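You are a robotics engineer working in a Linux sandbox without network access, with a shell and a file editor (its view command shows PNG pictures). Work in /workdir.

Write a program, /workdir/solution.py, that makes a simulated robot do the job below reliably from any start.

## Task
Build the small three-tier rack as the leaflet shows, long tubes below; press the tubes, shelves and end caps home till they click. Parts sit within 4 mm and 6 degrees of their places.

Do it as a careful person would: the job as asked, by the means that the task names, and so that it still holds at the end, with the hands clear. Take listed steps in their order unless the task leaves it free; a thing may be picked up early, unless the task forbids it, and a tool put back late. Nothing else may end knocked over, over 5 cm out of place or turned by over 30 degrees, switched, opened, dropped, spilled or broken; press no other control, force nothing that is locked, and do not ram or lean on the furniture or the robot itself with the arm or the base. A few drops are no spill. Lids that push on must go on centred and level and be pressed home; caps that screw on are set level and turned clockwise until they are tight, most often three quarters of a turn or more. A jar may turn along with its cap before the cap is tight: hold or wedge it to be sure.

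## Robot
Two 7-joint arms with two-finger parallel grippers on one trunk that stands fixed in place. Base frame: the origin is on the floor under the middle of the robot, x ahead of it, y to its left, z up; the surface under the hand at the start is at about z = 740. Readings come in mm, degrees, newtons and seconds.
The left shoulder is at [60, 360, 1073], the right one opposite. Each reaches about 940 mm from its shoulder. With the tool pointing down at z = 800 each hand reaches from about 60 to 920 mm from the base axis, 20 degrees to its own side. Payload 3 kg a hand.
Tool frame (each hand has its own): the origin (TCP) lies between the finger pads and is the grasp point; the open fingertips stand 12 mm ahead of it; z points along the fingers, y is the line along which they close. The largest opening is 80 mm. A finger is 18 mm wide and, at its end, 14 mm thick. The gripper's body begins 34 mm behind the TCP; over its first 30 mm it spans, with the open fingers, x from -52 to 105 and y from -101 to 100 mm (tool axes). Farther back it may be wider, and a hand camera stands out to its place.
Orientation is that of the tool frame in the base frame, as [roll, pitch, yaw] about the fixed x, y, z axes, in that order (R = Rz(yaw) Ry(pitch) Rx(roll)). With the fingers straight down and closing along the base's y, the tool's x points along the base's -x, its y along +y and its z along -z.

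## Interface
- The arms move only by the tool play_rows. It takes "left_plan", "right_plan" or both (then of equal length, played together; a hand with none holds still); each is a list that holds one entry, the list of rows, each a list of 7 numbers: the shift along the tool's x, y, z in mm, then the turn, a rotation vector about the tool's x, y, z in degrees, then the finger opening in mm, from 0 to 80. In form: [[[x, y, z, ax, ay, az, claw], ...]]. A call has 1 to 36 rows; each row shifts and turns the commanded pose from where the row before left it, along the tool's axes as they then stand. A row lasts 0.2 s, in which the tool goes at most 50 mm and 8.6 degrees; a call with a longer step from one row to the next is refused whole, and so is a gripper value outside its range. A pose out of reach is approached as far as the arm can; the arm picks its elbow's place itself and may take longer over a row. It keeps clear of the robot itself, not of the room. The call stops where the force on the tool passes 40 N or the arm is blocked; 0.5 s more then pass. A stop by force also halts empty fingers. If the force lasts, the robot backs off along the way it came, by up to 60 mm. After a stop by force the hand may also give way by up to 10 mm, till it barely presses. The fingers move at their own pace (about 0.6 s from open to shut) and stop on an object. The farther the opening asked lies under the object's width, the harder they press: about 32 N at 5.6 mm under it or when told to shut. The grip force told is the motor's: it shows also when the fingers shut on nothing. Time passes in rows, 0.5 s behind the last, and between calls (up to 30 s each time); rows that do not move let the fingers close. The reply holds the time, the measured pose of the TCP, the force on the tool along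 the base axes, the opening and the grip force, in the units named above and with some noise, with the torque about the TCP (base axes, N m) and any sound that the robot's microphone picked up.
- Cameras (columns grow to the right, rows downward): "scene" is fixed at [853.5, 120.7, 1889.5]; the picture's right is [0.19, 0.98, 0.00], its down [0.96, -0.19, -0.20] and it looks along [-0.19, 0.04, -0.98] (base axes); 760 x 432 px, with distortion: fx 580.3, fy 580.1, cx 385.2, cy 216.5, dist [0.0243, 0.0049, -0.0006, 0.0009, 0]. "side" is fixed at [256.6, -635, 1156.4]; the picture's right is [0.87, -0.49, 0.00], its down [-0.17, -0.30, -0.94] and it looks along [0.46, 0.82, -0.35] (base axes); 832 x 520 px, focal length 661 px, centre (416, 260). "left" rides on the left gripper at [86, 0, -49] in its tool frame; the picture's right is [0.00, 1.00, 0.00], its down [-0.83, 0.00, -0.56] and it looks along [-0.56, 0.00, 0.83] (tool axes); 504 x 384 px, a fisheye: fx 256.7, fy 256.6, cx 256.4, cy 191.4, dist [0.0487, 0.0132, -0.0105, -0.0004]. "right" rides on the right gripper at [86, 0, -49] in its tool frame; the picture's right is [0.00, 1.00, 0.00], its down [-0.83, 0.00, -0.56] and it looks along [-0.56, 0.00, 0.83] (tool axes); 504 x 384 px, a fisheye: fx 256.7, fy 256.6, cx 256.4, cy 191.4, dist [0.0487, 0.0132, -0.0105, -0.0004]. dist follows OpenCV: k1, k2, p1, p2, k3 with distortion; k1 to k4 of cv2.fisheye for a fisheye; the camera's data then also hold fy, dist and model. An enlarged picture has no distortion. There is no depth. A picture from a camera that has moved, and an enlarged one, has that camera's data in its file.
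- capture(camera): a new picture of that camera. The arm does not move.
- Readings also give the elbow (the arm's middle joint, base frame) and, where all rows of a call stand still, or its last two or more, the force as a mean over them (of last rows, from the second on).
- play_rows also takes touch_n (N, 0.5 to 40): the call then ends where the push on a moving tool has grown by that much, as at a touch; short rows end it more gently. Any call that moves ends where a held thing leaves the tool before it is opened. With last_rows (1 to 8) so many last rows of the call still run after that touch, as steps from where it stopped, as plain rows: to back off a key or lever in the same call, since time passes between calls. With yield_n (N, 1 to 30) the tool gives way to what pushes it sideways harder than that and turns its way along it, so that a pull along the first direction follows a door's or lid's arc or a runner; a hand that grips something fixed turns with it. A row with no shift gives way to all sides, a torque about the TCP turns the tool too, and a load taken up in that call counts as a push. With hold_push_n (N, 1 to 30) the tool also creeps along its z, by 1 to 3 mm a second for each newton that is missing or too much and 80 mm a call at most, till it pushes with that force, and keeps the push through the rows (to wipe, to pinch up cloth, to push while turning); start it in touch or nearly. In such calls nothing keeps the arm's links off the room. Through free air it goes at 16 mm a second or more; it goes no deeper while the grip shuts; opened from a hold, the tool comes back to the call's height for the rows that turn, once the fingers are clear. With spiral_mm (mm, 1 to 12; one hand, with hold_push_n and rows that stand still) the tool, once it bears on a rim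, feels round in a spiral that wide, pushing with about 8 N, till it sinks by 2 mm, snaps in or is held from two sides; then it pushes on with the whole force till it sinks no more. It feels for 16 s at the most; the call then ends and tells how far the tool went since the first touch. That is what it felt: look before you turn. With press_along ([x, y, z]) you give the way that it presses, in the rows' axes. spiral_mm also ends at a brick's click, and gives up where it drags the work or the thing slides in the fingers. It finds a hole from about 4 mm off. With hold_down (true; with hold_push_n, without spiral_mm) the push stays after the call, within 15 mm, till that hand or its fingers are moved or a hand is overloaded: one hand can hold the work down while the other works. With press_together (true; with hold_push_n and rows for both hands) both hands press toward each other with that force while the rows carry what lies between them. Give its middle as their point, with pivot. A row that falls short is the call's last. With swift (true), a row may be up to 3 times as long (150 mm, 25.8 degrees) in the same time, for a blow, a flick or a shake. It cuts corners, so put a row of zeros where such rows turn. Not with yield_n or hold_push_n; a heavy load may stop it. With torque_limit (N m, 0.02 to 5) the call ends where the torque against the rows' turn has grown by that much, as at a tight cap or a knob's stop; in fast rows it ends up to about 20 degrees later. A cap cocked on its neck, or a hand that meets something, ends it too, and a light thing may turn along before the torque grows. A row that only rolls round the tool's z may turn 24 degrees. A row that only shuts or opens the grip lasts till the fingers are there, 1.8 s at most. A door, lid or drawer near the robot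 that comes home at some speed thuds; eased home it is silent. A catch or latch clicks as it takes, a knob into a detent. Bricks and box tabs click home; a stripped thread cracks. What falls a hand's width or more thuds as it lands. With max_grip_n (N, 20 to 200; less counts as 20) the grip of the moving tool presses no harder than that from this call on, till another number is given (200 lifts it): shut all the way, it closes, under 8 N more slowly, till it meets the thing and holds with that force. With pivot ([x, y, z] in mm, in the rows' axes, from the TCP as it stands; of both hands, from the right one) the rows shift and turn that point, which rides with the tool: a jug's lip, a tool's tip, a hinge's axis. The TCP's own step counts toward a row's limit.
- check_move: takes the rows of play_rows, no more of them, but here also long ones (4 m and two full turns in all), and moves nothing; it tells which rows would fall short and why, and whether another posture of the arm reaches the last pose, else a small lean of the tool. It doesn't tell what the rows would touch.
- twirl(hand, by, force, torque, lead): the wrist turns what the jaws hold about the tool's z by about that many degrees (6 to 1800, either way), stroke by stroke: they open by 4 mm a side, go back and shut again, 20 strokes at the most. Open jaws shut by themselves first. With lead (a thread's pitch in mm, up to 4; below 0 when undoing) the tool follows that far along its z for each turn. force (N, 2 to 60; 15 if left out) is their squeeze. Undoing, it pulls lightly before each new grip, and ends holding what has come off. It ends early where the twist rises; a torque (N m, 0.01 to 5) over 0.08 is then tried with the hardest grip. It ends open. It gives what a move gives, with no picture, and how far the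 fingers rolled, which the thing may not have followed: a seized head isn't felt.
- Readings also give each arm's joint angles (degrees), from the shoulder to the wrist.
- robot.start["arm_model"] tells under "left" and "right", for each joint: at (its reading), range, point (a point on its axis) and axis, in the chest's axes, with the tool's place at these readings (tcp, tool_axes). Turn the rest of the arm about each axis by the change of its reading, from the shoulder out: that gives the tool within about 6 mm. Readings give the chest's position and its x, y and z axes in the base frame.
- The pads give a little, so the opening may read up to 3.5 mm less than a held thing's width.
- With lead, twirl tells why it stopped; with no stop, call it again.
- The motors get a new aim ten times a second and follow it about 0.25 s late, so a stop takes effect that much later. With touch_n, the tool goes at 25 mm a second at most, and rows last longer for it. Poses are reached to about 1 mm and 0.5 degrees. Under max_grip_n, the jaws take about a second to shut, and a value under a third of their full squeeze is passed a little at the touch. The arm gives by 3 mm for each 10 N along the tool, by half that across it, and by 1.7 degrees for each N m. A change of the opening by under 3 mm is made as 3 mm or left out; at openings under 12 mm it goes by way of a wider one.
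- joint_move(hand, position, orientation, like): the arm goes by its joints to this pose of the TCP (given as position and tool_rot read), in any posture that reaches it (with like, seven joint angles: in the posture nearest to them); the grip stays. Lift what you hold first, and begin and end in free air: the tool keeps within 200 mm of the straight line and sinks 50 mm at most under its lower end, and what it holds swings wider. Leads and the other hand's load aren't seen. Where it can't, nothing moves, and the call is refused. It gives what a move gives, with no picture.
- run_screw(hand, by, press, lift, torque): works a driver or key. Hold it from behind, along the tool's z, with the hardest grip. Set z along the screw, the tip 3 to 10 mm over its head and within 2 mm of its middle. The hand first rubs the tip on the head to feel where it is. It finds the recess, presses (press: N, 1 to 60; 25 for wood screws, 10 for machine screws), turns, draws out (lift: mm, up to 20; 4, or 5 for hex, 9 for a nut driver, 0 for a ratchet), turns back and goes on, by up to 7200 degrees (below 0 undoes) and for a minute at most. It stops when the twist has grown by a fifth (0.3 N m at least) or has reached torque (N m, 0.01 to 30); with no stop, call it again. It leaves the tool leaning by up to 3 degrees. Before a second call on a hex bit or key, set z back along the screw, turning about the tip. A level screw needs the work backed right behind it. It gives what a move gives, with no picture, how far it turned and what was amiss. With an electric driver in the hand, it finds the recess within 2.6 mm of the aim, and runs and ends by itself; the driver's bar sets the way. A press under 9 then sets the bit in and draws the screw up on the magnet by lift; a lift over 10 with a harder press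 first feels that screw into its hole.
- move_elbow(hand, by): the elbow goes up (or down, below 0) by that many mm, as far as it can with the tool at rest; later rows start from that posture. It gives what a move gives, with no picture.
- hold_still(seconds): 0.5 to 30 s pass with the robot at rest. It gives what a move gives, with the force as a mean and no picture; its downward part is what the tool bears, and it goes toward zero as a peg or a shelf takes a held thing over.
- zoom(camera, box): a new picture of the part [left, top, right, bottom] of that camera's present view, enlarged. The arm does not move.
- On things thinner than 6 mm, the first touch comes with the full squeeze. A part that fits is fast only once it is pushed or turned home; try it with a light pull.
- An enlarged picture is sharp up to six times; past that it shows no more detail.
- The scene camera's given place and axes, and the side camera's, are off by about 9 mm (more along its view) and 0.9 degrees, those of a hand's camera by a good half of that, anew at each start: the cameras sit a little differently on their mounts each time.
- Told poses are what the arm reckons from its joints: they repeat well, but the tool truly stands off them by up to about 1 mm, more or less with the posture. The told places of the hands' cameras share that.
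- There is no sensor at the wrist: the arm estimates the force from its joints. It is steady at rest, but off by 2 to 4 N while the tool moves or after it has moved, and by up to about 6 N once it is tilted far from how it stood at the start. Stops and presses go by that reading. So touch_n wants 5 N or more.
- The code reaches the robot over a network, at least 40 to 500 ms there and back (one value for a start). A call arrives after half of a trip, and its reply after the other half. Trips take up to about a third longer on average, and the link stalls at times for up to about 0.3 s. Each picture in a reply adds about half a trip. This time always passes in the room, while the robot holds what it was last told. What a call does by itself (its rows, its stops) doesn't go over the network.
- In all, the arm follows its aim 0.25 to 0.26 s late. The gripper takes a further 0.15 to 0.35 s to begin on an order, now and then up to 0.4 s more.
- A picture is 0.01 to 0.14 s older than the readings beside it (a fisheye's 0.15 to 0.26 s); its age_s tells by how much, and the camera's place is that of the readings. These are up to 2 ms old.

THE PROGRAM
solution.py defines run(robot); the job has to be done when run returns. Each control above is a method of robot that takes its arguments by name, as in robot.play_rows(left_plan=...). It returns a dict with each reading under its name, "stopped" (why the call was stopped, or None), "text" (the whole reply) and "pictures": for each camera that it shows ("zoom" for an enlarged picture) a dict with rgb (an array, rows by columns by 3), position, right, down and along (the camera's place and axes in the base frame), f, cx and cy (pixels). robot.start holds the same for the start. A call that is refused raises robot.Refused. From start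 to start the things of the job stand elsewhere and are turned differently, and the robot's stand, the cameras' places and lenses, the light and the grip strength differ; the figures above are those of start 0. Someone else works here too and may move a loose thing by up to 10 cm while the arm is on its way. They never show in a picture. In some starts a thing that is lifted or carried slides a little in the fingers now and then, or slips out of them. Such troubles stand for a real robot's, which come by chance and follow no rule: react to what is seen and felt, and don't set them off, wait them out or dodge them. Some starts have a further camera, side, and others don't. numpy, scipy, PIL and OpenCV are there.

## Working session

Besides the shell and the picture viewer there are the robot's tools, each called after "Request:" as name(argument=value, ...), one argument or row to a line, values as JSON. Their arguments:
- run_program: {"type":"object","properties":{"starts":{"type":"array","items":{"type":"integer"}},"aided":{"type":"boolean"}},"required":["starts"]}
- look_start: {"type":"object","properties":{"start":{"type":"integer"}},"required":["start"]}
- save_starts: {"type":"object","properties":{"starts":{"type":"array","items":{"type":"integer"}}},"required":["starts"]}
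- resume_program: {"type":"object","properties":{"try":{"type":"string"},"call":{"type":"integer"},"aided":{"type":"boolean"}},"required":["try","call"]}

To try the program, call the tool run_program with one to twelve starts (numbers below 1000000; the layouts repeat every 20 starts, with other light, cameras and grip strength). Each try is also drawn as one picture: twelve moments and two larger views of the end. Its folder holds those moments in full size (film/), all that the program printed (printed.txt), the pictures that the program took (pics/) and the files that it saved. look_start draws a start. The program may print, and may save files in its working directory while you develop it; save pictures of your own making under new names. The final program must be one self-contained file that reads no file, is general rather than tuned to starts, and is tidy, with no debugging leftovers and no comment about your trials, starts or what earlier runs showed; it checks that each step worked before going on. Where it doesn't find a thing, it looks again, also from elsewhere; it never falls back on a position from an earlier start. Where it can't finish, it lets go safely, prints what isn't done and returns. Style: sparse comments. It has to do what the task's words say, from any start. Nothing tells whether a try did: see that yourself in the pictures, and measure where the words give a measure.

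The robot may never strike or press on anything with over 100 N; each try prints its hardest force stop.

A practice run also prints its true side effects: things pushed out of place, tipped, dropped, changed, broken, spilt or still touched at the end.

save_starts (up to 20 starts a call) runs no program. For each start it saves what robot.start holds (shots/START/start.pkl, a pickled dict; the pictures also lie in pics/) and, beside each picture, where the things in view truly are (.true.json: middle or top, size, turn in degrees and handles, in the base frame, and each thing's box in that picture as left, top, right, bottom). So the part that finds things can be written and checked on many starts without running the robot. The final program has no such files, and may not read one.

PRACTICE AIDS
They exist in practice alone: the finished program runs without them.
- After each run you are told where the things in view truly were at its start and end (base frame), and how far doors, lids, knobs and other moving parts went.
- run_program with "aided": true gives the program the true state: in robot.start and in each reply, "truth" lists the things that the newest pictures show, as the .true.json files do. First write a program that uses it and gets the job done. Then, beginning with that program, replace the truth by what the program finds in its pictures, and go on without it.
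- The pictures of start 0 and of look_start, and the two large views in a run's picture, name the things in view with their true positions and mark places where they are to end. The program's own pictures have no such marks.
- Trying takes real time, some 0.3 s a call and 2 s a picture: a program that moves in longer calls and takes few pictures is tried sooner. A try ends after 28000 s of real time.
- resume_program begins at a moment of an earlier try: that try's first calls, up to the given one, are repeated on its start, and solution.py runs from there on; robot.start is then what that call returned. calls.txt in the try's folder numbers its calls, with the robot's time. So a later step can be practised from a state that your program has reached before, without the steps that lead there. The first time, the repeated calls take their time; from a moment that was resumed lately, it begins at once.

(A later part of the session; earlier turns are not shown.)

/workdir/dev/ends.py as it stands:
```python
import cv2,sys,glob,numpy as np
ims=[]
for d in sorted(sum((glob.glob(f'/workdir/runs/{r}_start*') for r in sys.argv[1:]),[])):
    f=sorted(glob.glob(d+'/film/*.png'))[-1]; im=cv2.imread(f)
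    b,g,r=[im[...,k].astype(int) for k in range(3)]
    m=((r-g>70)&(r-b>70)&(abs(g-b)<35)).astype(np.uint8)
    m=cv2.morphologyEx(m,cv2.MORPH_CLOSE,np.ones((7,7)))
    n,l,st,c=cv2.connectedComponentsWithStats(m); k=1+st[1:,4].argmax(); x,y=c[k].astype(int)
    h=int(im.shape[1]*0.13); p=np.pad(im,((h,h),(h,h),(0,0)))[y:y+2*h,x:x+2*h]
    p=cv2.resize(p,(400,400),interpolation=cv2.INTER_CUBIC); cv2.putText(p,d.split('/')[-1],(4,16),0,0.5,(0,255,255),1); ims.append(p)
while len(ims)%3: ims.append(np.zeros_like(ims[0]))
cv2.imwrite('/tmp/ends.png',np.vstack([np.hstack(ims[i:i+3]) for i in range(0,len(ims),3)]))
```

Request:
run_program(
  starts=[200,201,202,203,204,205,206,207],
)

```text
start 200: the program ran to its end; ended at 1173 s after 574 calls; force stops 0; side effects: none; picture: runs/058_start200/film.png
truly, at the start (base frame, mm): black rack shelf middle [721.0, 151.0, 759.0], turned -2.0 degrees; stiff side panel middle [493.0, -151.0, 766.0], turned -4.0 degrees; stiff side panel middle [591.0, -214.0, 766.0], turned -118.0 degrees; stiff side panel middle [682.0, -13.0, 766.0], turned -25.0 degrees; stiff side panel middle [645.0, -143.0, 766.0], turned 96.0 degrees; long rack tube middle [832.0, 13.0, 807.0], turned -85.0 degrees; long rack tube middle [836.0, -34.0, 807.0], turned -85.0 degrees; long rack tube middle [840.0, -82.0, 807.0], turned -85.0 degrees; long rack tube middle [844.0, -130.0, 807.0], turned -85.0 degrees; blue rack shelf middle [792.0, 553.0, 759.0], turned -85.0 degrees; short rack tube middle [784.0, 10.0, 790.0], turned -85.0 degrees; short rack tube middle [788.0, -38.0, 790.0], turned -85.0 degrees; short rack tube middle [792.0, -86.0, 790.0], turned -85.0 degrees; short rack tube middle [796.0, -134.0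, 790.0], turned -85.0 degrees; red rack shelf middle [577.0, 608.0, 759.0], turned 128.0 degrees; end cap middle [553.0, 343.0, 750.0], turned 179.0 degrees
truly, at the end (base frame, mm): black rack shelf middle [523.0, 58.0, 759.0], turned -90.0 degrees; stiff side panel middle [522.0, -47.0, 939.0], turned -90.0 degrees; stiff side panel middle [522.0, 162.0, 939.0], turned -89.0 degrees; stiff side panel middle [523.0, 162.0, 804.0], turned 90.0 degrees; stiff side panel middle [523.0, -48.0, 804.0], turned 90.0 degrees; long rack tube middle [574.0, 163.0, 827.0], turned -79.0 degrees; long rack tube middle [471.0, -48.0, 827.0], turned -69.0 degrees; long rack tube middle [575.0, -47.0, 827.0], turned -90.0 degrees; long rack tube middle [470.0, 162.0, 827.0], turned -69.0 degrees; blue rack shelf middle [523.0, 58.0, 894.0], turned -90.0 degrees; short rack tube middle [575.0, 163.0, 944.0], turned -71.0 degrees; short rack tube middle [471.0, -48.0, 944.0], turned -140.0 degrees; short rack tube middle [575.0, -47.0, 944.0], turned -99.0 degrees; short rack tube middle [471.0, 162.0, 944.0], turned -91.0 degrees; red rack shelf middle [523.0, 58.0, 994.0], turned 90.0 degrees; end cap middle [472.0, -48.0, 1018.0], turned 159.0 degrees
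Trouble: the end cap isn't where it was
Trouble: the long tube left the fingers
Trouble: the end cap left the fingers
Trouble: the end cap left the fingers
The rack is built.

start 201: the program ran to its end; ended at 993 s after 505 calls; force stops 0; side effects: none; picture: runs/058_start201/film.png
truly, at the start (base frame, mm): black rack shelf middle [806.0, 125.0, 759.0], turned -89.0 degrees; stiff side panel middle [674.0, 12.0, 766.0], turned -12.0 degrees; stiff side panel middle [661.0, -174.0, 766.0], turned 100.0 degrees; stiff side panel middle [670.0, -294.0, 766.0], turned -179.0 degrees; stiff side panel middle [548.0, -213.0, 766.0], turned -3.0 degrees; long rack tube middle [850.0, -60.0, 807.0], turned -95.0 degrees; long rack tube middle [846.0, -107.0, 807.0], turned -95.0 degrees; long rack tube middle [842.0, -155.0, 807.0], turned -95.0 degrees; long rack tube middle [838.0, -203.0, 807.0], turned -95.0 degrees; blue rack shelf middle [835.0, 408.0, 759.0], turned -91.0 degrees; short rack tube middle [803.0, -55.0, 790.0], turned -95.0 degrees; short rack tube middle [799.0, -103.0, 790.0], turned -95.0 degrees; short rack tube middle [794.0, -151.0, 790.0], turned -95.0 degrees; short rack tube middle [790.0, -199.0, 790.0], turned -95.0 degrees; red rack shelf middle [632.0, 321.0, 759.0], turned 93.0 degrees; end cap middle [710.0, 155.0, 750.0], turned 119.0 degrees
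truly, at the end (base frame, mm): black rack shelf middle [582.0, -18.0, 759.0], turned -91.0 degrees; stiff side panel middle [580.0, -123.0, 939.0], turned -91.0 degrees; stiff side panel middle [584.0, 87.0, 804.0], turned -91.0 degrees; stiff side panel middle [580.0, -124.0, 804.0], turned 89.0 degrees; stiff side panel middle [585.0, 86.0, 939.0], turned -91.0 degrees; long rack tube middle [528.0, -122.0, 827.0], turned -91.0 degrees; long rack tube middle [632.0, -124.0, 827.0], turned -101.0 degrees; long rack tube middle [532.0, 88.0, 827.0], turned -91.0 degrees; long rack tube middle [636.0, 86.0, 827.0], turned -90.0 degrees; blue rack shelf middle [582.0, -18.0, 894.0], turned -91.0 degrees; short rack tube middle [528.0, -122.0, 944.0], turned -140.0 degrees; short rack tube middle [632.0, -124.0, 944.0], turned -110.0 degrees; short rack tube middle [532.0, 88.0, 944.0], turned -101.0 degrees; short rack tube middle [636.0, 86.0, 944.0], turned -101.0 degrees; red rack shelf middle [582.0, -18.0, 994.0], turned 89.0 degrees; end cap middle [637.0, 86.0, 1018.0], turned 167.0 degrees
Trouble: the end cap isn't where it was
The rack is built.

start 202: the program ran to its end; ended at 854 s after 406 calls; force stops 0; side effects: none; picture: runs/058_start202/film.png
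truly, at the start (base frame, mm): black rack shelf middle [681.0, 141.0, 759.0], turned 106.0 degrees; stiff side panel middle [505.0, -25.0, 766.0], turned 72.0 degrees; stiff side panel middle [591.0, -80.0, 766.0], turned -179.0 degrees; stiff side panel middle [452.0, -177.0, 766.0], turned 2.0 degrees; stiff side panel middle [516.0, -174.0, 766.0], turned -161.0 degrees; long rack tube middle [695.0, -40.0, 807.0], turned -77.0 degrees; long rack tube middle [706.0, -86.0, 807.0], turned -77.0 degrees; long rack tube middle [717.0, -133.0, 807.0], turned -77.0 degrees; long rack tube middle [727.0, -180.0, 807.0], turned -77.0 degrees; blue rack shelf middle [657.0, 468.0, 759.0], turned 32.0 degrees; short rack tube middle [648.0, -50.0, 790.0], turned -77.0 degrees; short rack tube middle [659.0, -97.0, 790.0], turned -77.0 degrees; short rack tube middle [670.0, -144.0, 790.0], turned -77.0 degrees; short rack tube middle [681.0, -191.0, 790.0], turned -77.0 degrees; red rack shelf middle [442.0, 539.0, 759.0], turned -96.0 degrees; end cap middle [470.0, 327.0, 750.0], turned 82.0 degrees
truly, at the end (base frame, mm): black rack shelf middle [505.0, 54.0, 759.0], turned 45.0 degrees; stiff side panel middle [579.0, 129.0, 939.0], turned 45.0 degrees; stiff side panel middle [580.0, 128.0, 804.0], turned -135.0 degrees; stiff side panel middle [431.0, -21.0, 939.0], turned -135.0 degrees; stiff side panel middle [430.0, -21.0, 804.0], turned 46.0 degrees; long rack tube middle [616.0, 91.0, 827.0], turned -65.0 degrees; long rack tube middle [542.0, 165.0, 827.0], turned -65.0 degrees; long rack tube middle [467.0, -57.0, 827.0], turned -106.0 degrees; long rack tube middle [394.0, 16.0, 827.0], turned -14.0 degrees; blue rack shelf middle [505.0, 54.0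, 894.0], turned 45.0 degrees; short rack tube middle [616.0, 91.0, 944.0], turned -25.0 degrees; short rack tube middle [542.0, 165.0, 944.0], turned -25.0 degrees; short rack tube middle [468.0, -57.0, 944.0], turned -106.0 degrees; short rack tube middle [394.0, 16.0, 944.0], turned -14.0 degrees; red rack shelf middle [505.0, 54.0, 994.0], turned -135.0 degrees; end cap middle [542.0, 165.0, 1018.0], turned 67.0 degrees
The rack is built.

start 203: the program ran to its end; ended at 903 s after 461 calls; force stops 0; side effects: none; picture: runs/058_start203/film.png
truly, at the start (base frame, mm): black rack shelf middle [725.0, 192.0, 759.0], turned -93.0 degrees; stiff side panel middle [667.0, -3.0, 766.0], turned 79.0 degrees; stiff side panel middle [547.0, -166.0, 766.0], turned -95.0 degrees; stiff side panel middle [550.0, -246.0, 766.0], turned -112.0 degrees; stiff side panel middle [504.0, -54.0, 766.0], turned 128.0 degrees; long rack tube middle [835.0, -56.0, 807.0], turned -93.0 degrees; long rack tube middle [832.0, -104.0, 807.0], turned -93.0 degrees; long rack tube middle [830.0, -152.0, 807.0], turned -93.0 degrees; long rack tube middle [828.0, -200.0, 807.0], turned -93.0 degrees; blue rack shelf middle [854.0, 524.0, 759.0], turned -1.0 degrees; short rack tube middle [787.0, -54.0, 790.0], turned -93.0 degrees; short rack tube middle [784.0, -102.0, 790.0], turned -93.0 degrees; short rack tube middle [782.0, -149.0, 790.0], turned -93.0 degrees; short rack tube middle [780.0, -197.0, 790.0], turned -93.0 degrees; red rack shelf middle [594.0, 524.0, 759.0], turned -113.0 degrees; end cap middle [746.0, 401.0, 750.0], turned -19.0 degrees
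truly, at the end (base frame, mm): black rack shelf middle [563.0, -2.0, 759.0], turned -90.0 degrees; stiff side panel middle [563.0, 103.0, 804.0], turned 90.0 degrees; stiff side panel middle [563.0, 103.0, 939.0], turned -90.0 degrees; stiff side panel middle [562.0, -107.0, 804.0], turned -90.0 degrees; stiff side panel middle [562.0, -108.0, 939.0], turned 90.0 degrees; long rack tube middle [510.0, -107.0, 827.0], turned -79.0 degrees; long rack tube middle [614.0, -108.0, 827.0], turned -110.0 degrees; long rack tube middle [511.0, 103.0, 827.0], turned -80.0 degrees; long rack tube middle [615.0, 102.0, 827.0], turned -89.0 degrees; blue rack shelf middle [563.0, -2.0, 894.0], turned -90.0 degrees; short rack tube middle [510.0, -107.0, 944.0], turned -90.0 degrees; short rack tube middle [614.0, -107.0, 944.0], turned -123.0 degrees; short rack tube middle [511.0, 103.0, 944.0], turned -97.0 degrees; short rack tube middle [615.0, 103.0, 944.0], turned -101.0 degrees; red rack shelf middle [563.0, -2.0, 994.0], turned -90.0 degrees; end cap middle [615.0, 103.0, 1018.0], turned -38.0 degrees
Trouble: the end cap isn't where it was
The rack is built.

start 204: the program ran to its end; ended at 865 s after 441 calls; force stops 0; side effects: none; picture: runs/058_start204/film.png
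truly, at the start (base frame, mm): black rack shelf middle [638.0, 318.0, 759.0], turned 40.0 degrees; stiff side panel middle [435.0, 267.0, 766.0], turned 176.0 degrees; stiff side panel middle [527.0, -38.0, 766.0], turned 108.0 degrees; stiff side panel middle [763.0, -127.0, 766.0], turned 78.0 degrees; stiff side panel middle [508.0, 92.0, 766.0], turned 131.0 degrees; long rack tube middle [738.0, 88.0, 807.0], turned -97.0 degrees; long rack tube middle [732.0, 40.0, 807.0], turned -97.0 degrees; long rack tube middle [726.0, -7.0, 807.0], turned -97.0 degrees; long rack tube middle [720.0, -55.0, 807.0], turned -97.0 degrees; blue rack shelf middle [765.0, 583.0, 759.0], turned -132.0 degrees; short rack tube middle [690.0, 94.0, 790.0], turned -97.0 degrees; short rack tube middle [684.0, 46.0, 790.0], turned -97.0 degrees; short rack tube middle [678.0, -1.0, 790.0], turned -97.0 degrees; short rack tube middle [672.0, -49.0, 790.0], turned -97.0 degrees; red rack shelf middle [537.0, 613.0, 759.0], turned 90.0 degrees; end cap middle [440.0, 443.0, 750.0], turned -111.0 degrees
truly, at the end (base frame, mm): black rack shelf middle [490.0, 0.0, 759.0], turned 91.0 degrees; stiff side panel middle [490.0, 105.0, 804.0], turned -90.0 degrees; stiff side panel middle [492.0, -105.0, 939.0], turned 90.0 degrees; stiff side panel middle [492.0, -105.0, 804.0], turned 91.0 degrees; stiff side panel middle [490.0, 106.0, 939.0], turned 91.0 degrees; long rack tube middle [438.0, 105.0, 827.0], turned -110.0 degrees; long rack tube middle [542.0, 106.0, 827.0], turned -59.0 degrees; long rack tube middle [439.0, -105.0, 827.0], turned -110.0 degrees; long rack tube middle [543.0, -104.0, 827.0], turned -110.0 degrees; blue rack shelf middle [490.0, 0.0, 894.0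], turned -90.0 degrees; short rack tube middle [542.0, 106.0, 944.0], turned -100.0 degrees; short rack tube middle [439.0, -105.0, 944.0], turned -110.0 degrees; short rack tube middle [543.0, -104.0, 944.0], turned -138.0 degrees; short rack tube middle [438.0, 105.0, 944.0], turned -70.0 degrees; red rack shelf middle [490.0, 0.0, 994.0], turned 90.0 degrees; end cap middle [542.0, 106.0, 1018.0], turned -151.0 degrees
Trouble: the red shelf isn't where it was
The rack is built.

start 205: the program ran to its end; ended at 929 s after 423 calls; force stops 0; side effects: none; picture: runs/058_start205/film.png
truly, at the start (base frame, mm): black rack shelf middle [634.0, 155.0, 759.0], turned 96.0 degrees; stiff side panel middle [563.0, -101.0, 766.0], turned 99.0 degrees; stiff side panel middle [576.0, -207.0, 766.0], turned 99.0 degrees; stiff side panel middle [545.0, -317.0, 766.0], turned -118.0 degrees; stiff side panel middle [530.0, -254.0, 766.0], turned -90.0 degrees; long rack tube middle [775.0, -120.0, 807.0], turned -91.0 degrees; long rack tube middle [775.0, -168.0, 807.0], turned -91.0 degrees; long rack tube middle [774.0, -216.0, 807.0], turned -91.0 degrees; long rack tube middle [774.0, -264.0, 807.0], turned -91.0 degrees; blue rack shelf middle [726.0, 444.0, 759.0], turned 68.0 degrees; short rack tube middle [727.0, -120.0, 790.0], turned -91.0 degrees; short rack tube middle [727.0, -168.0, 790.0], turned -91.0 degrees; short rack tube middle [726.0, -216.0, 790.0], turned -91.0 degrees; short rack tube middle [726.0, -264.0, 790.0], turned -91.0 degrees; red rack shelf middle [539.0, 511.0, 759.0], turned -89.0 degrees; end cap middle [474.0, 343.0, 750.0], turned 68.0 degrees
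truly, at the end (base frame, mm): black rack shelf middle [510.0, 3.0, 759.0], turned -90.0 degrees; stiff side panel middle [509.0, 108.0, 939.0], turned 90.0 degrees; stiff side panel middle [509.0, 109.0, 804.0], turned -90.0 degrees; stiff side panel middle [509.0, -102.0, 939.0], turned -90.0 degrees; stiff side panel middle [510.0, -102.0, 804.0], turned -90.0 degrees; long rack tube middle [457.0, 108.0, 827.0], turned -78.0 degrees; long rack tube middle [561.0, 108.0, 827.0], turned -102.0 degrees; long rack tube middle [562.0, -102.0, 827.0], turned -110.0 degrees; long rack tube middle [458.0, -102.0, 827.0], turned -69.0 degrees; blue rack shelf middle [510.0, 3.0, 894.0], turned 90.0 degrees; short rack tube middle [561.0, 108.0, 944.0], turned -100.0 degrees; short rack tube middle [457.0, 108.0, 944.0], turned -90.0 degrees; short rack tube middle [562.0, -102.0, 944.0], turned -110.0 degrees; short rack tube middle [458.0, -102.0, 944.0], turned -59.0 degrees; red rack shelf middle [510.0, 3.0, 994.0], turned -90.0 degrees; end cap middle [457.0, 108.0, 1018.0], turned 69.0 degrees
The rack is built.

start 206: the program ran to its end; ended at 840 s after 449 calls; force stops 0; side effects: none; picture: runs/058_start206/film.png
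truly, at the start (base frame, mm): black rack shelf middle [740.0, 322.0, 759.0], turned -80.0 degrees; stiff side panel middle [564.0, 40.0, 766.0], turned 158.0 degrees; stiff side panel middle [579.0, -170.0, 766.0], turned 78.0 degrees; stiff side panel middle [679.0, 43.0, 766.0], turned 170.0 degrees; stiff side panel middle [478.0, -76.0, 766.0], turned 1.0 degrees; long rack tube middle [789.0, 24.0, 807.0], turned -90.0 degrees; long rack tube middle [789.0, -24.0, 807.0], turned -90.0 degrees; long rack tube middle [789.0, -72.0, 807.0], turned -90.0 degrees; long rack tube middle [789.0, -120.0, 807.0], turned -90.0 degrees; blue rack shelf middle [748.0, 606.0, 759.0], turned 169.0 degrees; short rack tube middle [741.0, 23.0, 790.0], turned -90.0 degrees; short rack tube middle [741.0, -25.0, 790.0], turned -90.0 degrees; short rack tube middle [741.0, -73.0, 790.0], turned -90.0 degrees; short rack tube middle [741.0, -121.0, 790.0], turned -90.0 degrees; red rack shelf middle [541.0, 536.0, 759.0], turned -91.0 degrees; end cap middle [507.0, 262.0, 750.0], turned -94.0 degrees
truly, at the end (base frame, mm): black rack shelf middle [544.0, -1.0, 759.0], turned 90.0 degrees; stiff side panel middle [544.0, 104.0, 804.0], turned -90.0 degrees; stiff side panel middle [544.0, -106.0, 804.0], turned 90.0 degrees; stiff side panel middle [543.0, -105.0, 939.0], turned -90.0 degrees; stiff side panel middle [544.0, 105.0, 939.0], turned 90.0 degrees; long rack tube middle [596.0, 104.0, 827.0], turned -81.0 degrees; long rack tube middle [492.0, 104.0, 827.0], turned -90.0 degrees; long rack tube middle [492.0, -106.0, 827.0], turned -99.0 degrees; long rack tube middle [596.0, -106.0, 827.0], turned -111.0 degrees; blue rack shelf middle [544.0, -1.0, 894.0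], turned 90.0 degrees; short rack tube middle [596.0, 104.0, 944.0], turned -59.0 degrees; short rack tube middle [492.0, -106.0, 944.0], turned -91.0 degrees; short rack tube middle [492.0, 104.0, 944.0], turned -100.0 degrees; short rack tube middle [596.0, -106.0, 944.0], turned -110.0 degrees; red rack shelf middle [544.0, -1.0, 994.0], turned -90.0 degrees; end cap middle [596.0, 104.0, 1018.0], turned -84.0 degrees
Trouble: the end cap isn't where it was
The rack is built.

start 207: the program ran to its end; ended at 864 s after 440 calls; force stops 0; side effects: none; picture: runs/058_start207/film.png
truly, at the start (base frame, mm): black rack shelf middle [607.0, 149.0, 759.0], turned -90.0 degrees; stiff side panel middle [428.0, -16.0, 766.0], turned 94.0 degrees; stiff side panel middle [483.0, -171.0, 766.0], turned 64.0 degrees; stiff side panel middle [517.0, -314.0, 766.0], turned -86.0 degrees; stiff side panel middle [377.0, -297.0, 766.0], turned 120.0 degrees; long rack tube middle [664.0, -106.0, 807.0], turned -102.0 degrees; long rack tube middle [654.0, -153.0, 807.0], turned -102.0 degrees; long rack tube middle [644.0, -199.0, 807.0], turned -102.0 degrees; long rack tube middle [634.0, -246.0, 807.0], turned -102.0 degrees; blue rack shelf middle [582.0, 404.0, 759.0], turned -13.0 degrees; short rack tube middle [617.0, -96.0, 790.0], turned -102.0 degrees; short rack tube middle [607.0, -142.0, 790.0], turned -102.0 degrees; short rack tube middle [597.0, -189.0, 790.0], turned -102.0 degrees; short rack tube middle [587.0, -236.0, 790.0], turned -102.0 degrees; red rack shelf middle [377.0, 475.0, 759.0], turned 89.0 degrees; end cap middle [416.0, 272.0, 750.0], turned -6.0 degrees
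truly, at the end (base frame, mm): black rack shelf middle [471.0, 34.0, 759.0], turned -136.0 degrees; stiff side panel middle [396.0, -39.0, 939.0], turned 44.0 degrees; stiff side panel middle [546.0, 108.0, 804.0], turned 44.0 degrees; stiff side panel middle [396.0, -39.0, 804.0], turned -136.0 degrees; stiff side panel middle [546.0, 108.0, 939.0], turned 44.0 degrees; long rack tube middle [582.0, 70.0, 827.0], turned -107.0 degrees; long rack tube middle [509.0, 145.0, 827.0], turned -77.0 degrees; long rack tube middle [432.0, -76.0, 827.0], turned -108.0 degrees; long rack tube middle [359.0, -2.0, 827.0], turned -36.0 degrees; blue rack shelf middle [471.0, 34.0, 894.0], turned -136.0 degrees; short rack tube middle [582.0, 71.0, 944.0], turned -97.0 degrees; short rack tube middle [509.0, 145.0, 944.0], turned -65.0 degrees; short rack tube middle [432.0, -76.0, 944.0], turned -107.0 degrees; short rack tube middle [359.0, -2.0, 944.0], turned -36.0 degrees; red rack shelf middle [471.0, 34.0, 994.0], turned 45.0 degrees; end cap middle [582.0, 71.0, 1018.0], turned -31.0 degrees
The rack is built.
```

```bash
cd /workdir; OMP_NUM_THREADS=1 timeout 120 python3 dev/moved.py 058 -v; python3 dev/ends.py 058; cp /tmp/ends.png /tmp/ends58.png; python3 dev/ends.py 054; cp /tmp/ends.png /tmp/ends54.png
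```

```text
058_start200 248 0.0 [392.  68.] block iou 0.97
058_start201 257 0.0 [293.  61.] block iou 0.97
058_start202 167 0.0 [312.  46.] block iou 0.93
058_start203 177 0.0 [353.  49.] block iou 0.96
058_start204 208 0.0 [231.  59.] block iou 0.97
058_start205 346 0.0 [256.  58.] block iou 0.93
058_start206 165 0.0 [266.  52.] block iou 0.98
058_start207 298 0.0 [186.  73.] block iou 0.97
```

View /tmp/ends58.png

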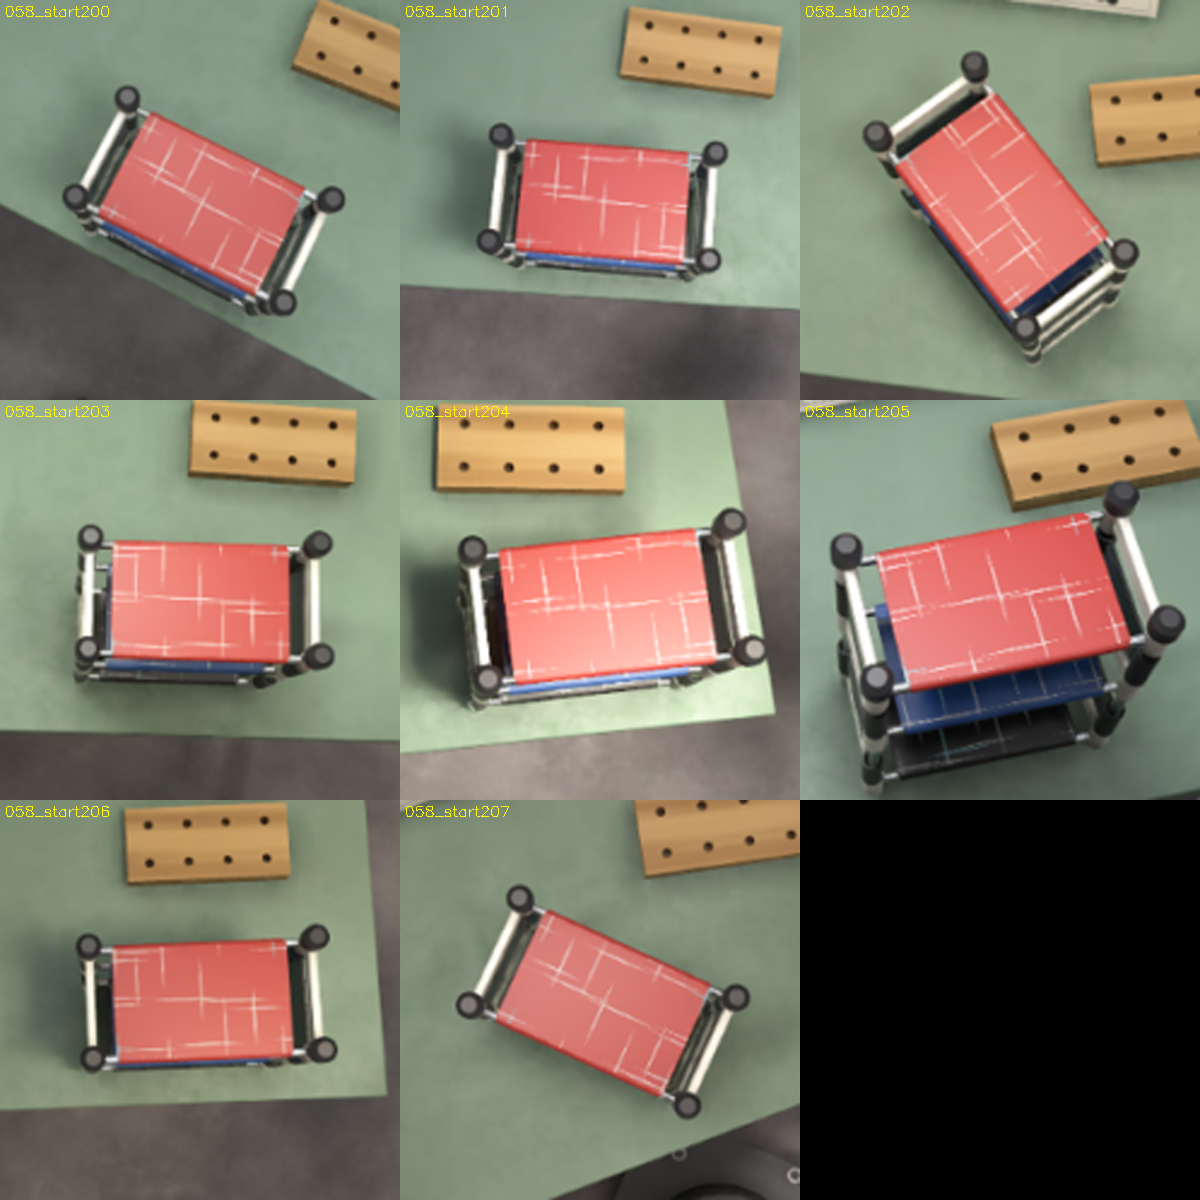

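Request:
run_program(
  starts=[228,249,230,211,212,253,214,237],
)

```text
start 228: the program ran to its end; ended at 907 s after 429 calls; force stops 0; side effects: none; picture: runs/059_start228/film.png
truly, at the start (base frame, mm): black rack shelf middle [760.0, 138.0, 759.0], turned -97.0 degrees; stiff side panel middle [504.0, -229.0, 766.0], turned -13.0 degrees; stiff side panel middle [633.0, -305.0, 766.0], turned 109.0 degrees; stiff side panel middle [682.0, -61.0, 766.0], turned 179.0 degrees; stiff side panel middle [518.0, -84.0, 766.0], turned -176.0 degrees; long rack tube middle [835.0, -92.0, 807.0], turned -82.0 degrees; long rack tube middle [842.0, -140.0, 807.0], turned -82.0 degrees; long rack tube middle [848.0, -187.0, 807.0], turned -82.0 degrees; long rack tube middle [855.0, -235.0, 807.0], turned -82.0 degrees; blue rack shelf middle [763.0, 460.0, 759.0], turned -112.0 degrees; short rack tube middle [788.0, -99.0, 790.0], turned -82.0 degrees; short rack tube middle [794.0, -146.0, 790.0], turned -82.0 degrees; short rack tube middle [801.0, -194.0, 790.0], turned -82.0 degrees; short rack tube middle [807.0, -241.0, 790.0], turned -82.0 degrees; red rack shelf middle [543.0, 474.0, 759.0], turned -86.0 degrees; end cap middle [545.0, 311.0, 750.0], turned 164.0 degrees
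truly, at the end (base frame, mm): black rack shelf middle [562.0, -19.0, 759.0], turned -90.0 degrees; stiff side panel middle [562.0, -124.0, 804.0], turned -90.0 degrees; stiff side panel middle [563.0, -124.0, 939.0], turned 90.0 degrees; stiff side panel middle [561.0, 85.0, 804.0], turned -90.0 degrees; stiff side panel middle [561.0, 86.0, 939.0], turned -90.0 degrees; long rack tube middle [510.0, -125.0, 827.0], turned -70.0 degrees; long rack tube middle [614.0, -124.0, 827.0], turned -109.0 degrees; long rack tube middle [510.0, 85.0, 827.0], turned -90.0 degrees; long rack tube middle [614.0, 86.0, 827.0], turned -89.0 degrees; blue rack shelf middle [562.0, -19.0, 894.0], turned -90.0 degrees; short rack tube middle [511.0, -125.0, 944.0], turned -79.0 degrees; short rack tube middle [615.0, -124.0, 944.0], turned -109.0 degrees; short rack tube middle [509.0, 85.0, 944.0], turned -100.0 degrees; short rack tube middle [613.0, 86.0, 944.0], turned -100.0 degrees; red rack shelf middle [562.0, -19.0, 994.0], turned -90.0 degrees; end cap middle [613.0, 86.0, 1018.0], turned 165.0 degrees
The rack is built.

start 249: the program ran to its end; ended at 969 s after 438 calls; force stops 0; side effects: none; picture: runs/059_start249/film.png
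truly, at the start (base frame, mm): black rack shelf middle [718.0, 189.0, 759.0], turned 59.0 degrees; stiff side panel middle [667.0, -140.0, 766.0], turned 179.0 degrees; stiff side panel middle [527.0, -12.0, 766.0], turned -84.0 degrees; stiff side panel middle [530.0, -222.0, 766.0], turned -76.0 degrees; stiff side panel middle [556.0, -141.0, 766.0], turned -116.0 degrees; long rack tube middle [832.0, -36.0, 807.0], turned -113.0 degrees; long rack tube middle [814.0, -80.0, 807.0], turned -113.0 degrees; long rack tube middle [795.0, -124.0, 807.0], turned -113.0 degrees; long rack tube middle [777.0, -169.0, 807.0], turned -113.0 degrees; blue rack shelf middle [886.0, 531.0, 759.0], turned 179.0 degrees; short rack tube middle [788.0, -17.0, 790.0], turned -113.0 degrees; short rack tube middle [770.0, -62.0, 790.0], turned -113.0 degrees; short rack tube middle [751.0, -106.0, 790.0], turned -113.0 degrees; short rack tube middle [732.0, -150.0, 790.0], turned -113.0 degrees; red rack shelf middle [541.0, 520.0, 759.0], turned 85.0 degrees; end cap middle [707.0, 408.0, 750.0], turned -3.0 degrees
truly, at the end (base frame, mm): black rack shelf middle [520.0, 35.0, 759.0], turned 90.0 degrees; stiff side panel middle [521.0, -70.0, 804.0], turned 91.0 degrees; stiff side panel middle [519.0, 140.0, 939.0], turned -90.0 degrees; stiff side panel middle [521.0, -71.0, 939.0], turned -90.0 degrees; stiff side panel middle [519.0, 139.0, 804.0], turned -90.0 degrees; long rack tube middle [469.0, -71.0, 827.0], turned -89.0 degrees; long rack tube middle [573.0, -70.0, 827.0], turned -111.0 degrees; long rack tube middle [468.0, 139.0, 827.0], turned -79.0 degrees; long rack tube middle [572.0, 140.0, 827.0], turned -91.0 degrees; blue rack shelf middle [520.0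, 35.0, 894.0], turned 90.0 degrees; short rack tube middle [469.0, -71.0, 944.0], turned -121.0 degrees; short rack tube middle [573.0, -70.0, 944.0], turned -111.0 degrees; short rack tube middle [572.0, 140.0, 944.0], turned -129.0 degrees; short rack tube middle [468.0, 139.0, 944.0], turned -80.0 degrees; red rack shelf middle [520.0, 35.0, 994.0], turned 90.0 degrees; end cap middle [571.0, 140.0, 1018.0], turned -28.0 degrees
The rack is built.

start 230: the program ran to its end; ended at 893 s after 441 calls; force stops 0; side effects: none; picture: runs/059_start230/film.png
truly, at the start (base frame, mm): black rack shelf middle [703.0, 200.0, 759.0], turned 102.0 degrees; stiff side panel middle [523.0, -32.0, 766.0], turned -108.0 degrees; stiff side panel middle [591.0, -98.0, 766.0], turned -94.0 degrees; stiff side panel middle [530.0, 38.0, 766.0], turned 77.0 degrees; stiff side panel middle [530.0, -157.0, 766.0], turned 94.0 degrees; long rack tube middle [783.0, -48.0, 807.0], turned -103.0 degrees; long rack tube middle [773.0, -95.0, 807.0], turned -103.0 degrees; long rack tube middle [762.0, -141.0, 807.0], turned -103.0 degrees; long rack tube middle [751.0, -188.0, 807.0], turned -103.0 degrees; blue rack shelf middle [770.0, 510.0, 759.0], turned -94.0 degrees; short rack tube middle [736.0, -37.0, 790.0], turned -103.0 degrees; short rack tube middle [726.0, -84.0, 790.0], turned -103.0 degrees; short rack tube middle [715.0, -131.0, 790.0], turned -103.0 degrees; short rack tube middle [704.0, -177.0, 790.0], turned -103.0 degrees; red rack shelf middle [545.0, 500.0, 759.0], turned -97.0 degrees; end cap middle [580.0, 218.0, 750.0], turned -136.0 degrees
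truly, at the end (base frame, mm): black rack shelf middle [526.0, -32.0, 759.0], turned 90.0 degrees; stiff side panel middle [527.0, 73.0, 939.0], turned -90.0 degrees; stiff side panel middle [526.0, -137.0, 939.0], turned -90.0 degrees; stiff side panel middle [528.0, 74.0, 804.0], turned 90.0 degrees; stiff side panel middle [526.0, -138.0, 804.0], turned 90.0 degrees; long rack tube middle [474.0, -137.0, 827.0], turned -100.0 degrees; long rack tube middle [578.0, -138.0, 827.0], turned -121.0 degrees; long rack tube middle [579.0, 72.0, 827.0], turned -102.0 degrees; long rack tube middle [475.0, 73.0, 827.0], turned -90.0 degrees; blue rack shelf middle [526.0, -32.0, 894.0], turned -90.0 degrees; short rack tube middle [475.0, 73.0, 944.0], turned -89.0 degrees; short rack tube middle [579.0, 73.0, 944.0], turned -101.0 degrees; short rack tube middle [578.0, -137.0, 944.0], turned -140.0 degrees; short rack tube middle [474.0, -137.0, 944.0], turned -90.0 degrees; red rack shelf middle [526.0, -32.0, 994.0], turned -91.0 degrees; end cap middle [475.0, 73.0, 1018.0], turned -85.0 degrees
The rack is built.

start 211: the program ran to its end; ended at 809 s after 429 calls; force stops 0; side effects: none; picture: runs/059_start211/film.png
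truly, at the start (base frame, mm): black rack shelf middle [610.0, 182.0, 759.0], turned -90.0 degrees; stiff side panel middle [728.0, 117.0, 766.0], turned 23.0 degrees; stiff side panel middle [746.0, -52.0, 766.0], turned -13.0 degrees; stiff side panel middle [434.0, -167.0, 766.0], turned 55.0 degrees; stiff side panel middle [434.0, -52.0, 766.0], turned 79.0 degrees; long rack tube middle [590.0, -61.0, 807.0], turned -92.0 degrees; long rack tube middle [588.0, -109.0, 807.0], turned -92.0 degrees; long rack tube middle [586.0, -157.0, 807.0], turned -92.0 degrees; long rack tube middle [584.0, -205.0, 807.0], turned -92.0 degrees; blue rack shelf middle [696.0, 442.0, 759.0], turned -82.0 degrees; short rack tube middle [542.0, -59.0, 790.0], turned -92.0 degrees; short rack tube middle [540.0, -107.0, 790.0], turned -92.0 degrees; short rack tube middle [538.0, -155.0, 790.0], turned -92.0 degrees; short rack tube middle [536.0, -203.0, 790.0], turned -92.0 degrees; red rack shelf middle [535.0, 475.0, 759.0], turned 94.0 degrees; end cap middle [439.0, 259.0, 750.0], turned -54.0 degrees
truly, at the end (base frame, mm): black rack shelf middle [528.0, 73.0, 759.0], turned -180.0 degrees; stiff side panel middle [423.0, 73.0, 939.0], turned 0.0 degrees; stiff side panel middle [633.0, 73.0, 804.0], turned 0.0 degrees; stiff side panel middle [634.0, 74.0, 939.0], turned -180.0 degrees; stiff side panel middle [423.0, 73.0, 804.0], turned -180.0 degrees; long rack tube middle [633.0, 125.0, 827.0], turned -60.0 degrees; long rack tube middle [633.0, 21.0, 827.0], turned -110.0 degrees; long rack tube middle [423.0, 125.0, 827.0], turned -69.0 degrees; long rack tube middle [423.0, 21.0, 827.0], turned -60.0 degrees; blue rack shelf middle [528.0, 73.0, 894.0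], turned -180.0 degrees; short rack tube middle [423.0, 21.0, 944.0], turned -130.0 degrees; short rack tube middle [633.0, 126.0, 944.0], turned -30.0 degrees; short rack tube middle [633.0, 22.0, 944.0], turned -101.0 degrees; short rack tube middle [423.0, 125.0, 944.0], turned -59.0 degrees; red rack shelf middle [528.0, 73.0, 994.0], turned 0.0 degrees; end cap middle [423.0, 124.0, 1018.0], turned -63.0 degrees
The rack is built.

start 212: the program ran to its end; ended at 779 s after 404 calls; force stops 0; side effects: none; picture: runs/059_start212/film.png
truly, at the start (base frame, mm): black rack shelf middle [627.0, 321.0, 759.0], turned 92.0 degrees; stiff side panel middle [674.0, -145.0, 766.0], turned 94.0 degrees; stiff side panel middle [442.0, -122.0, 766.0], turned -80.0 degrees; stiff side panel middle [582.0, -49.0, 766.0], turned 21.0 degrees; stiff side panel middle [594.0, 121.0, 766.0], turned -175.0 degrees; long rack tube middle [754.0, 117.0, 807.0], turned -93.0 degrees; long rack tube middle [751.0, 69.0, 807.0], turned -93.0 degrees; long rack tube middle [749.0, 21.0, 807.0], turned -93.0 degrees; long rack tube middle [747.0, -27.0, 807.0], turned -93.0 degrees; blue rack shelf middle [683.0, 610.0, 759.0], turned -107.0 degrees; short rack tube middle [706.0, 119.0, 790.0], turned -93.0 degrees; short rack tube middle [704.0, 71.0, 790.0], turned -93.0 degrees; short rack tube middle [701.0, 23.0, 790.0], turned -93.0 degrees; short rack tube middle [699.0, -25.0, 790.0], turned -93.0 degrees; red rack shelf middle [475.0, 580.0, 759.0], turned -103.0 degrees; end cap middle [432.0, 414.0, 750.0], turned -169.0 degrees
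truly, at the end (base frame, mm): black rack shelf middle [453.0, -20.0, 759.0], turned 89.0 degrees; stiff side panel middle [451.0, -125.0, 804.0], turned 89.0 degrees; stiff side panel middle [455.0, 85.0, 804.0], turned -91.0 degrees; stiff side panel middle [455.0, 85.0, 939.0], turned 89.0 degrees; stiff side panel middle [451.0, -125.0, 939.0], turned -91.0 degrees; long rack tube middle [403.0, 86.0, 827.0], turned -111.0 degrees; long rack tube middle [507.0, 84.0, 827.0], turned -171.0 degrees; long rack tube middle [399.0, -124.0, 827.0], turned -90.0 degrees; long rack tube middle [503.0, -126.0, 827.0], turned -112.0 degrees; blue rack shelf middle [453.0, -20.0, 894.0], turned 89.0 degrees; short rack tube middle [399.0, -124.0, 944.0], turned -122.0 degrees; short rack tube middle [503.0, -126.0, 944.0], turned -80.0 degrees; short rack tube middle [507.0, 84.0, 944.0], turned -70.0 degrees; short rack tube middle [403.0, 86.0, 944.0], turned -81.0 degrees; red rack shelf middle [453.0, -20.0, 994.0], turned 89.0 degrees; end cap middle [403.0, 86.0, 1018.0], turned 160.0 degrees
The rack is built.

start 253: the program ran to its end; ended at 1156 s after 556 calls; force stops 0; side effects: none; picture: runs/059_start253/film.png
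truly, at the start (base frame, mm): black rack shelf middle [666.0, 203.0, 759.0], turned -100.0 degrees; stiff side panel middle [519.0, 10.0, 766.0], turned 179.0 degrees; stiff side panel middle [420.0, -131.0, 766.0], turned 153.0 degrees; stiff side panel middle [533.0, -92.0, 766.0], turned 85.0 degrees; stiff side panel middle [432.0, -279.0, 766.0], turned 65.0 degrees; long rack tube middle [707.0, -82.0, 807.0], turned -88.0 degrees; long rack tube middle [709.0, -130.0, 807.0], turned -88.0 degrees; long rack tube middle [711.0, -178.0, 807.0], turned -88.0 degrees; long rack tube middle [712.0, -226.0, 807.0], turned -88.0 degrees; blue rack shelf middle [735.0, 476.0, 759.0], turned 161.0 degrees; short rack tube middle [659.0, -84.0, 790.0], turned -88.0 degrees; short rack tube middle [661.0, -132.0, 790.0], turned -88.0 degrees; short rack tube middle [663.0, -180.0, 790.0], turned -88.0 degrees; short rack tube middle [664.0, -228.0, 790.0], turned -88.0 degrees; red rack shelf middle [456.0, 476.0, 759.0], turned -102.0 degrees; end cap middle [532.0, 171.0, 750.0], turned -34.0 degrees
truly, at the end (base frame, mm): black rack shelf middle [470.0, -31.0, 759.0], turned -89.0 degrees; stiff side panel middle [469.0, 74.0, 804.0], turned -89.0 degrees; stiff side panel middle [471.0, -137.0, 939.0], turned 91.0 degrees; stiff side panel middle [468.0, 74.0, 939.0], turned 91.0 degrees; stiff side panel middle [471.0, -136.0, 804.0], turned 91.0 degrees; long rack tube middle [417.0, 73.0, 827.0], turned -79.0 degrees; long rack tube middle [521.0, 74.0, 827.0], turned -100.0 degrees; long rack tube middle [523.0, -136.0, 827.0], turned -120.0 degrees; long rack tube middle [419.0, -137.0, 827.0], turned -70.0 degrees; blue rack shelf middle [470.0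, -31.0, 894.0], turned 91.0 degrees; short rack tube middle [521.0, 74.0, 944.0], turned -40.0 degrees; short rack tube middle [417.0, 73.0, 944.0], turned -90.0 degrees; short rack tube middle [524.0, -136.0, 944.0], turned -111.0 degrees; short rack tube middle [420.0, -137.0, 944.0], turned -70.0 degrees; red rack shelf middle [470.0, -31.0, 994.0], turned 91.0 degrees; end cap middle [521.0, 74.0, 1018.0], turned -133.0 degrees
Trouble: the side panel left the fingers
Trouble: the end cap left the fingers
The rack is built.

start 214: the program ran to its end; ended at 899 s after 450 calls; force stops 0; side effects: none; picture: runs/059_start214/film.png
truly, at the start (base frame, mm): black rack shelf middle [690.0, 272.0, 759.0], turned 87.0 degrees; stiff side panel middle [428.0, 31.0, 766.0], turned -31.0 degrees; stiff side panel middle [583.0, -6.0, 766.0], turned -153.0 degrees; stiff side panel middle [479.0, -139.0, 766.0], turned 86.0 degrees; stiff side panel middle [499.0, -219.0, 766.0], turned -118.0 degrees; long rack tube middle [750.0, 45.0, 807.0], turned -93.0 degrees; long rack tube middle [748.0, -3.0, 807.0], turned -93.0 degrees; long rack tube middle [746.0, -51.0, 807.0], turned -93.0 degrees; long rack tube middle [744.0, -99.0, 807.0], turned -93.0 degrees; blue rack shelf middle [652.0, 539.0, 759.0], turned -72.0 degrees; short rack tube middle [702.0, 47.0, 790.0], turned -93.0 degrees; short rack tube middle [700.0, -1.0, 790.0], turned -93.0 degrees; short rack tube middle [698.0, -49.0, 790.0], turned -93.0 degrees; short rack tube middle [696.0, -97.0, 790.0], turned -93.0 degrees; red rack shelf middle [453.0, 509.0, 759.0], turned -96.0 degrees; end cap middle [362.0, 300.0, 750.0], turned 141.0 degrees
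truly, at the end (base frame, mm): black rack shelf middle [526.0, -41.0, 759.0], turned 91.0 degrees; stiff side panel middle [524.0, 64.0, 804.0], turned 91.0 degrees; stiff side panel middle [524.0, 64.0, 939.0], turned -89.0 degrees; stiff side panel middle [528.0, -146.0, 939.0], turned 91.0 degrees; stiff side panel middle [527.0, -146.0, 804.0], turned -89.0 degrees; long rack tube middle [472.0, 63.0, 827.0], turned -119.0 degrees; long rack tube middle [475.0, -147.0, 827.0], turned -98.0 degrees; long rack tube middle [579.0, -145.0, 827.0], turned -121.0 degrees; long rack tube middle [576.0, 65.0, 827.0], turned -90.0 degrees; blue rack shelf middle [526.0, -41.0, 894.0], turned -89.0 degrees; short rack tube middle [576.0, 65.0, 944.0], turned -68.0 degrees; short rack tube middle [475.0, -147.0, 944.0], turned -28.0 degrees; short rack tube middle [472.0, 63.0, 944.0], turned -79.0 degrees; short rack tube middle [579.0, -145.0, 944.0], turned -109.0 degrees; red rack shelf middle [526.0, -41.0, 994.0], turned 91.0 degrees; end cap middle [475.0, -147.0, 1018.0], turned 99.0 degrees
Trouble: the end cap isn't where it was
The rack is built.

start 237: the program ran to its end; ended at 777 s after 413 calls; force stops 0; side effects: none; picture: runs/059_start237/film.png
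truly, at the start (base frame, mm): black rack shelf middle [723.0, 158.0, 759.0], turned 177.0 degrees; stiff side panel middle [653.0, 30.0, 766.0], turned -111.0 degrees; stiff side panel middle [605.0, -303.0, 766.0], turned -95.0 degrees; stiff side panel middle [535.0, -132.0, 766.0], turned -178.0 degrees; stiff side panel middle [477.0, -228.0, 766.0], turned 172.0 degrees; long rack tube middle [714.0, -84.0, 807.0], turned -79.0 degrees; long rack tube middle [724.0, -131.0, 807.0], turned -79.0 degrees; long rack tube middle [733.0, -178.0, 807.0], turned -79.0 degrees; long rack tube middle [743.0, -225.0, 807.0], turned -79.0 degrees; blue rack shelf middle [758.0, 501.0, 759.0], turned 14.0 degrees; short rack tube middle [667.0, -93.0, 790.0], turned -79.0 degrees; short rack tube middle [677.0, -140.0, 790.0], turned -79.0 degrees; short rack tube middle [686.0, -187.0, 790.0], turned -79.0 degrees; short rack tube middle [695.0, -234.0, 790.0], turned -79.0 degrees; red rack shelf middle [517.0, 443.0, 759.0], turned -75.0 degrees; end cap middle [652.0, 341.0, 750.0], turned -13.0 degrees
truly, at the end (base frame, mm): black rack shelf middle [545.0, 55.0, 759.0], turned -150.0 degrees; stiff side panel middle [636.0, 107.0, 939.0], turned -151.0 degrees; stiff side panel middle [453.0, 4.0, 804.0], turned 30.0 degrees; stiff side panel middle [636.0, 107.0, 804.0], turned -150.0 degrees; stiff side panel middle [453.0, 4.0, 939.0], turned -151.0 degrees; long rack tube middle [611.0, 152.0, 827.0], turned -102.0 degrees; long rack tube middle [662.0, 62.0, 827.0], turned -71.0 degrees; long rack tube middle [428.0, 49.0, 827.0], turned -101.0 degrees; long rack tube middle [479.0, -42.0, 827.0], turned -31.0 degrees; blue rack shelf middle [545.0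, 55.0, 894.0], turned -151.0 degrees; short rack tube middle [611.0, 152.0, 944.0], turned -20.0 degrees; short rack tube middle [662.0, 62.0, 944.0], turned -81.0 degrees; short rack tube middle [428.0, 49.0, 944.0], turned -91.0 degrees; short rack tube middle [479.0, -42.0, 944.0], turned -30.0 degrees; red rack shelf middle [545.0, 55.0, 994.0], turned -150.0 degrees; end cap middle [428.0, 49.0, 1018.0], turned -54.0 degrees
Trouble: the blue shelf isn't where it was
The rack is built.
```

```bash
cd /workdir; OMP_NUM_THREADS=1 timeout 120 python3 dev/moved.py 059 -v; python3 dev/ends.py 059; md5sum solution.py; grep -n "#" solution.py | grep -v -- "-----"; cat runs/05[89]*/printed.txt | sort | uniq -c
```

```text
059_start211 195 0.0 [309.  59.] block iou 0.96
059_start212 288 0.0 [380.  61.] block iou 0.98
059_start214 102 0.0 [411. 355.] block iou 0.97
059_start228 186 0.0 [329.  51.] block iou 0.97
059_start230 285 0.0 [396.  70.] block iou 0.94
059_start237 271 0.0 [312.  56.] block iou 0.98
059_start249 212 0.0 [289.  60.] block iou 0.88
059_start253 322 0.0 [274. 312.] block iou 0.6
07e51856bdc11c07380daf78e3495be8  solution.py
     16 The rack is built.
      1 Trouble: the blue shelf isn't where it was
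      5 Trouble: the end cap isn't where it was
      3 Trouble: the end cap left the fingers
      1 Trouble: the long tube left the fingers
      1 Trouble: the red shelf isn't where it was
      1 Trouble: the side panel left the fingers
```

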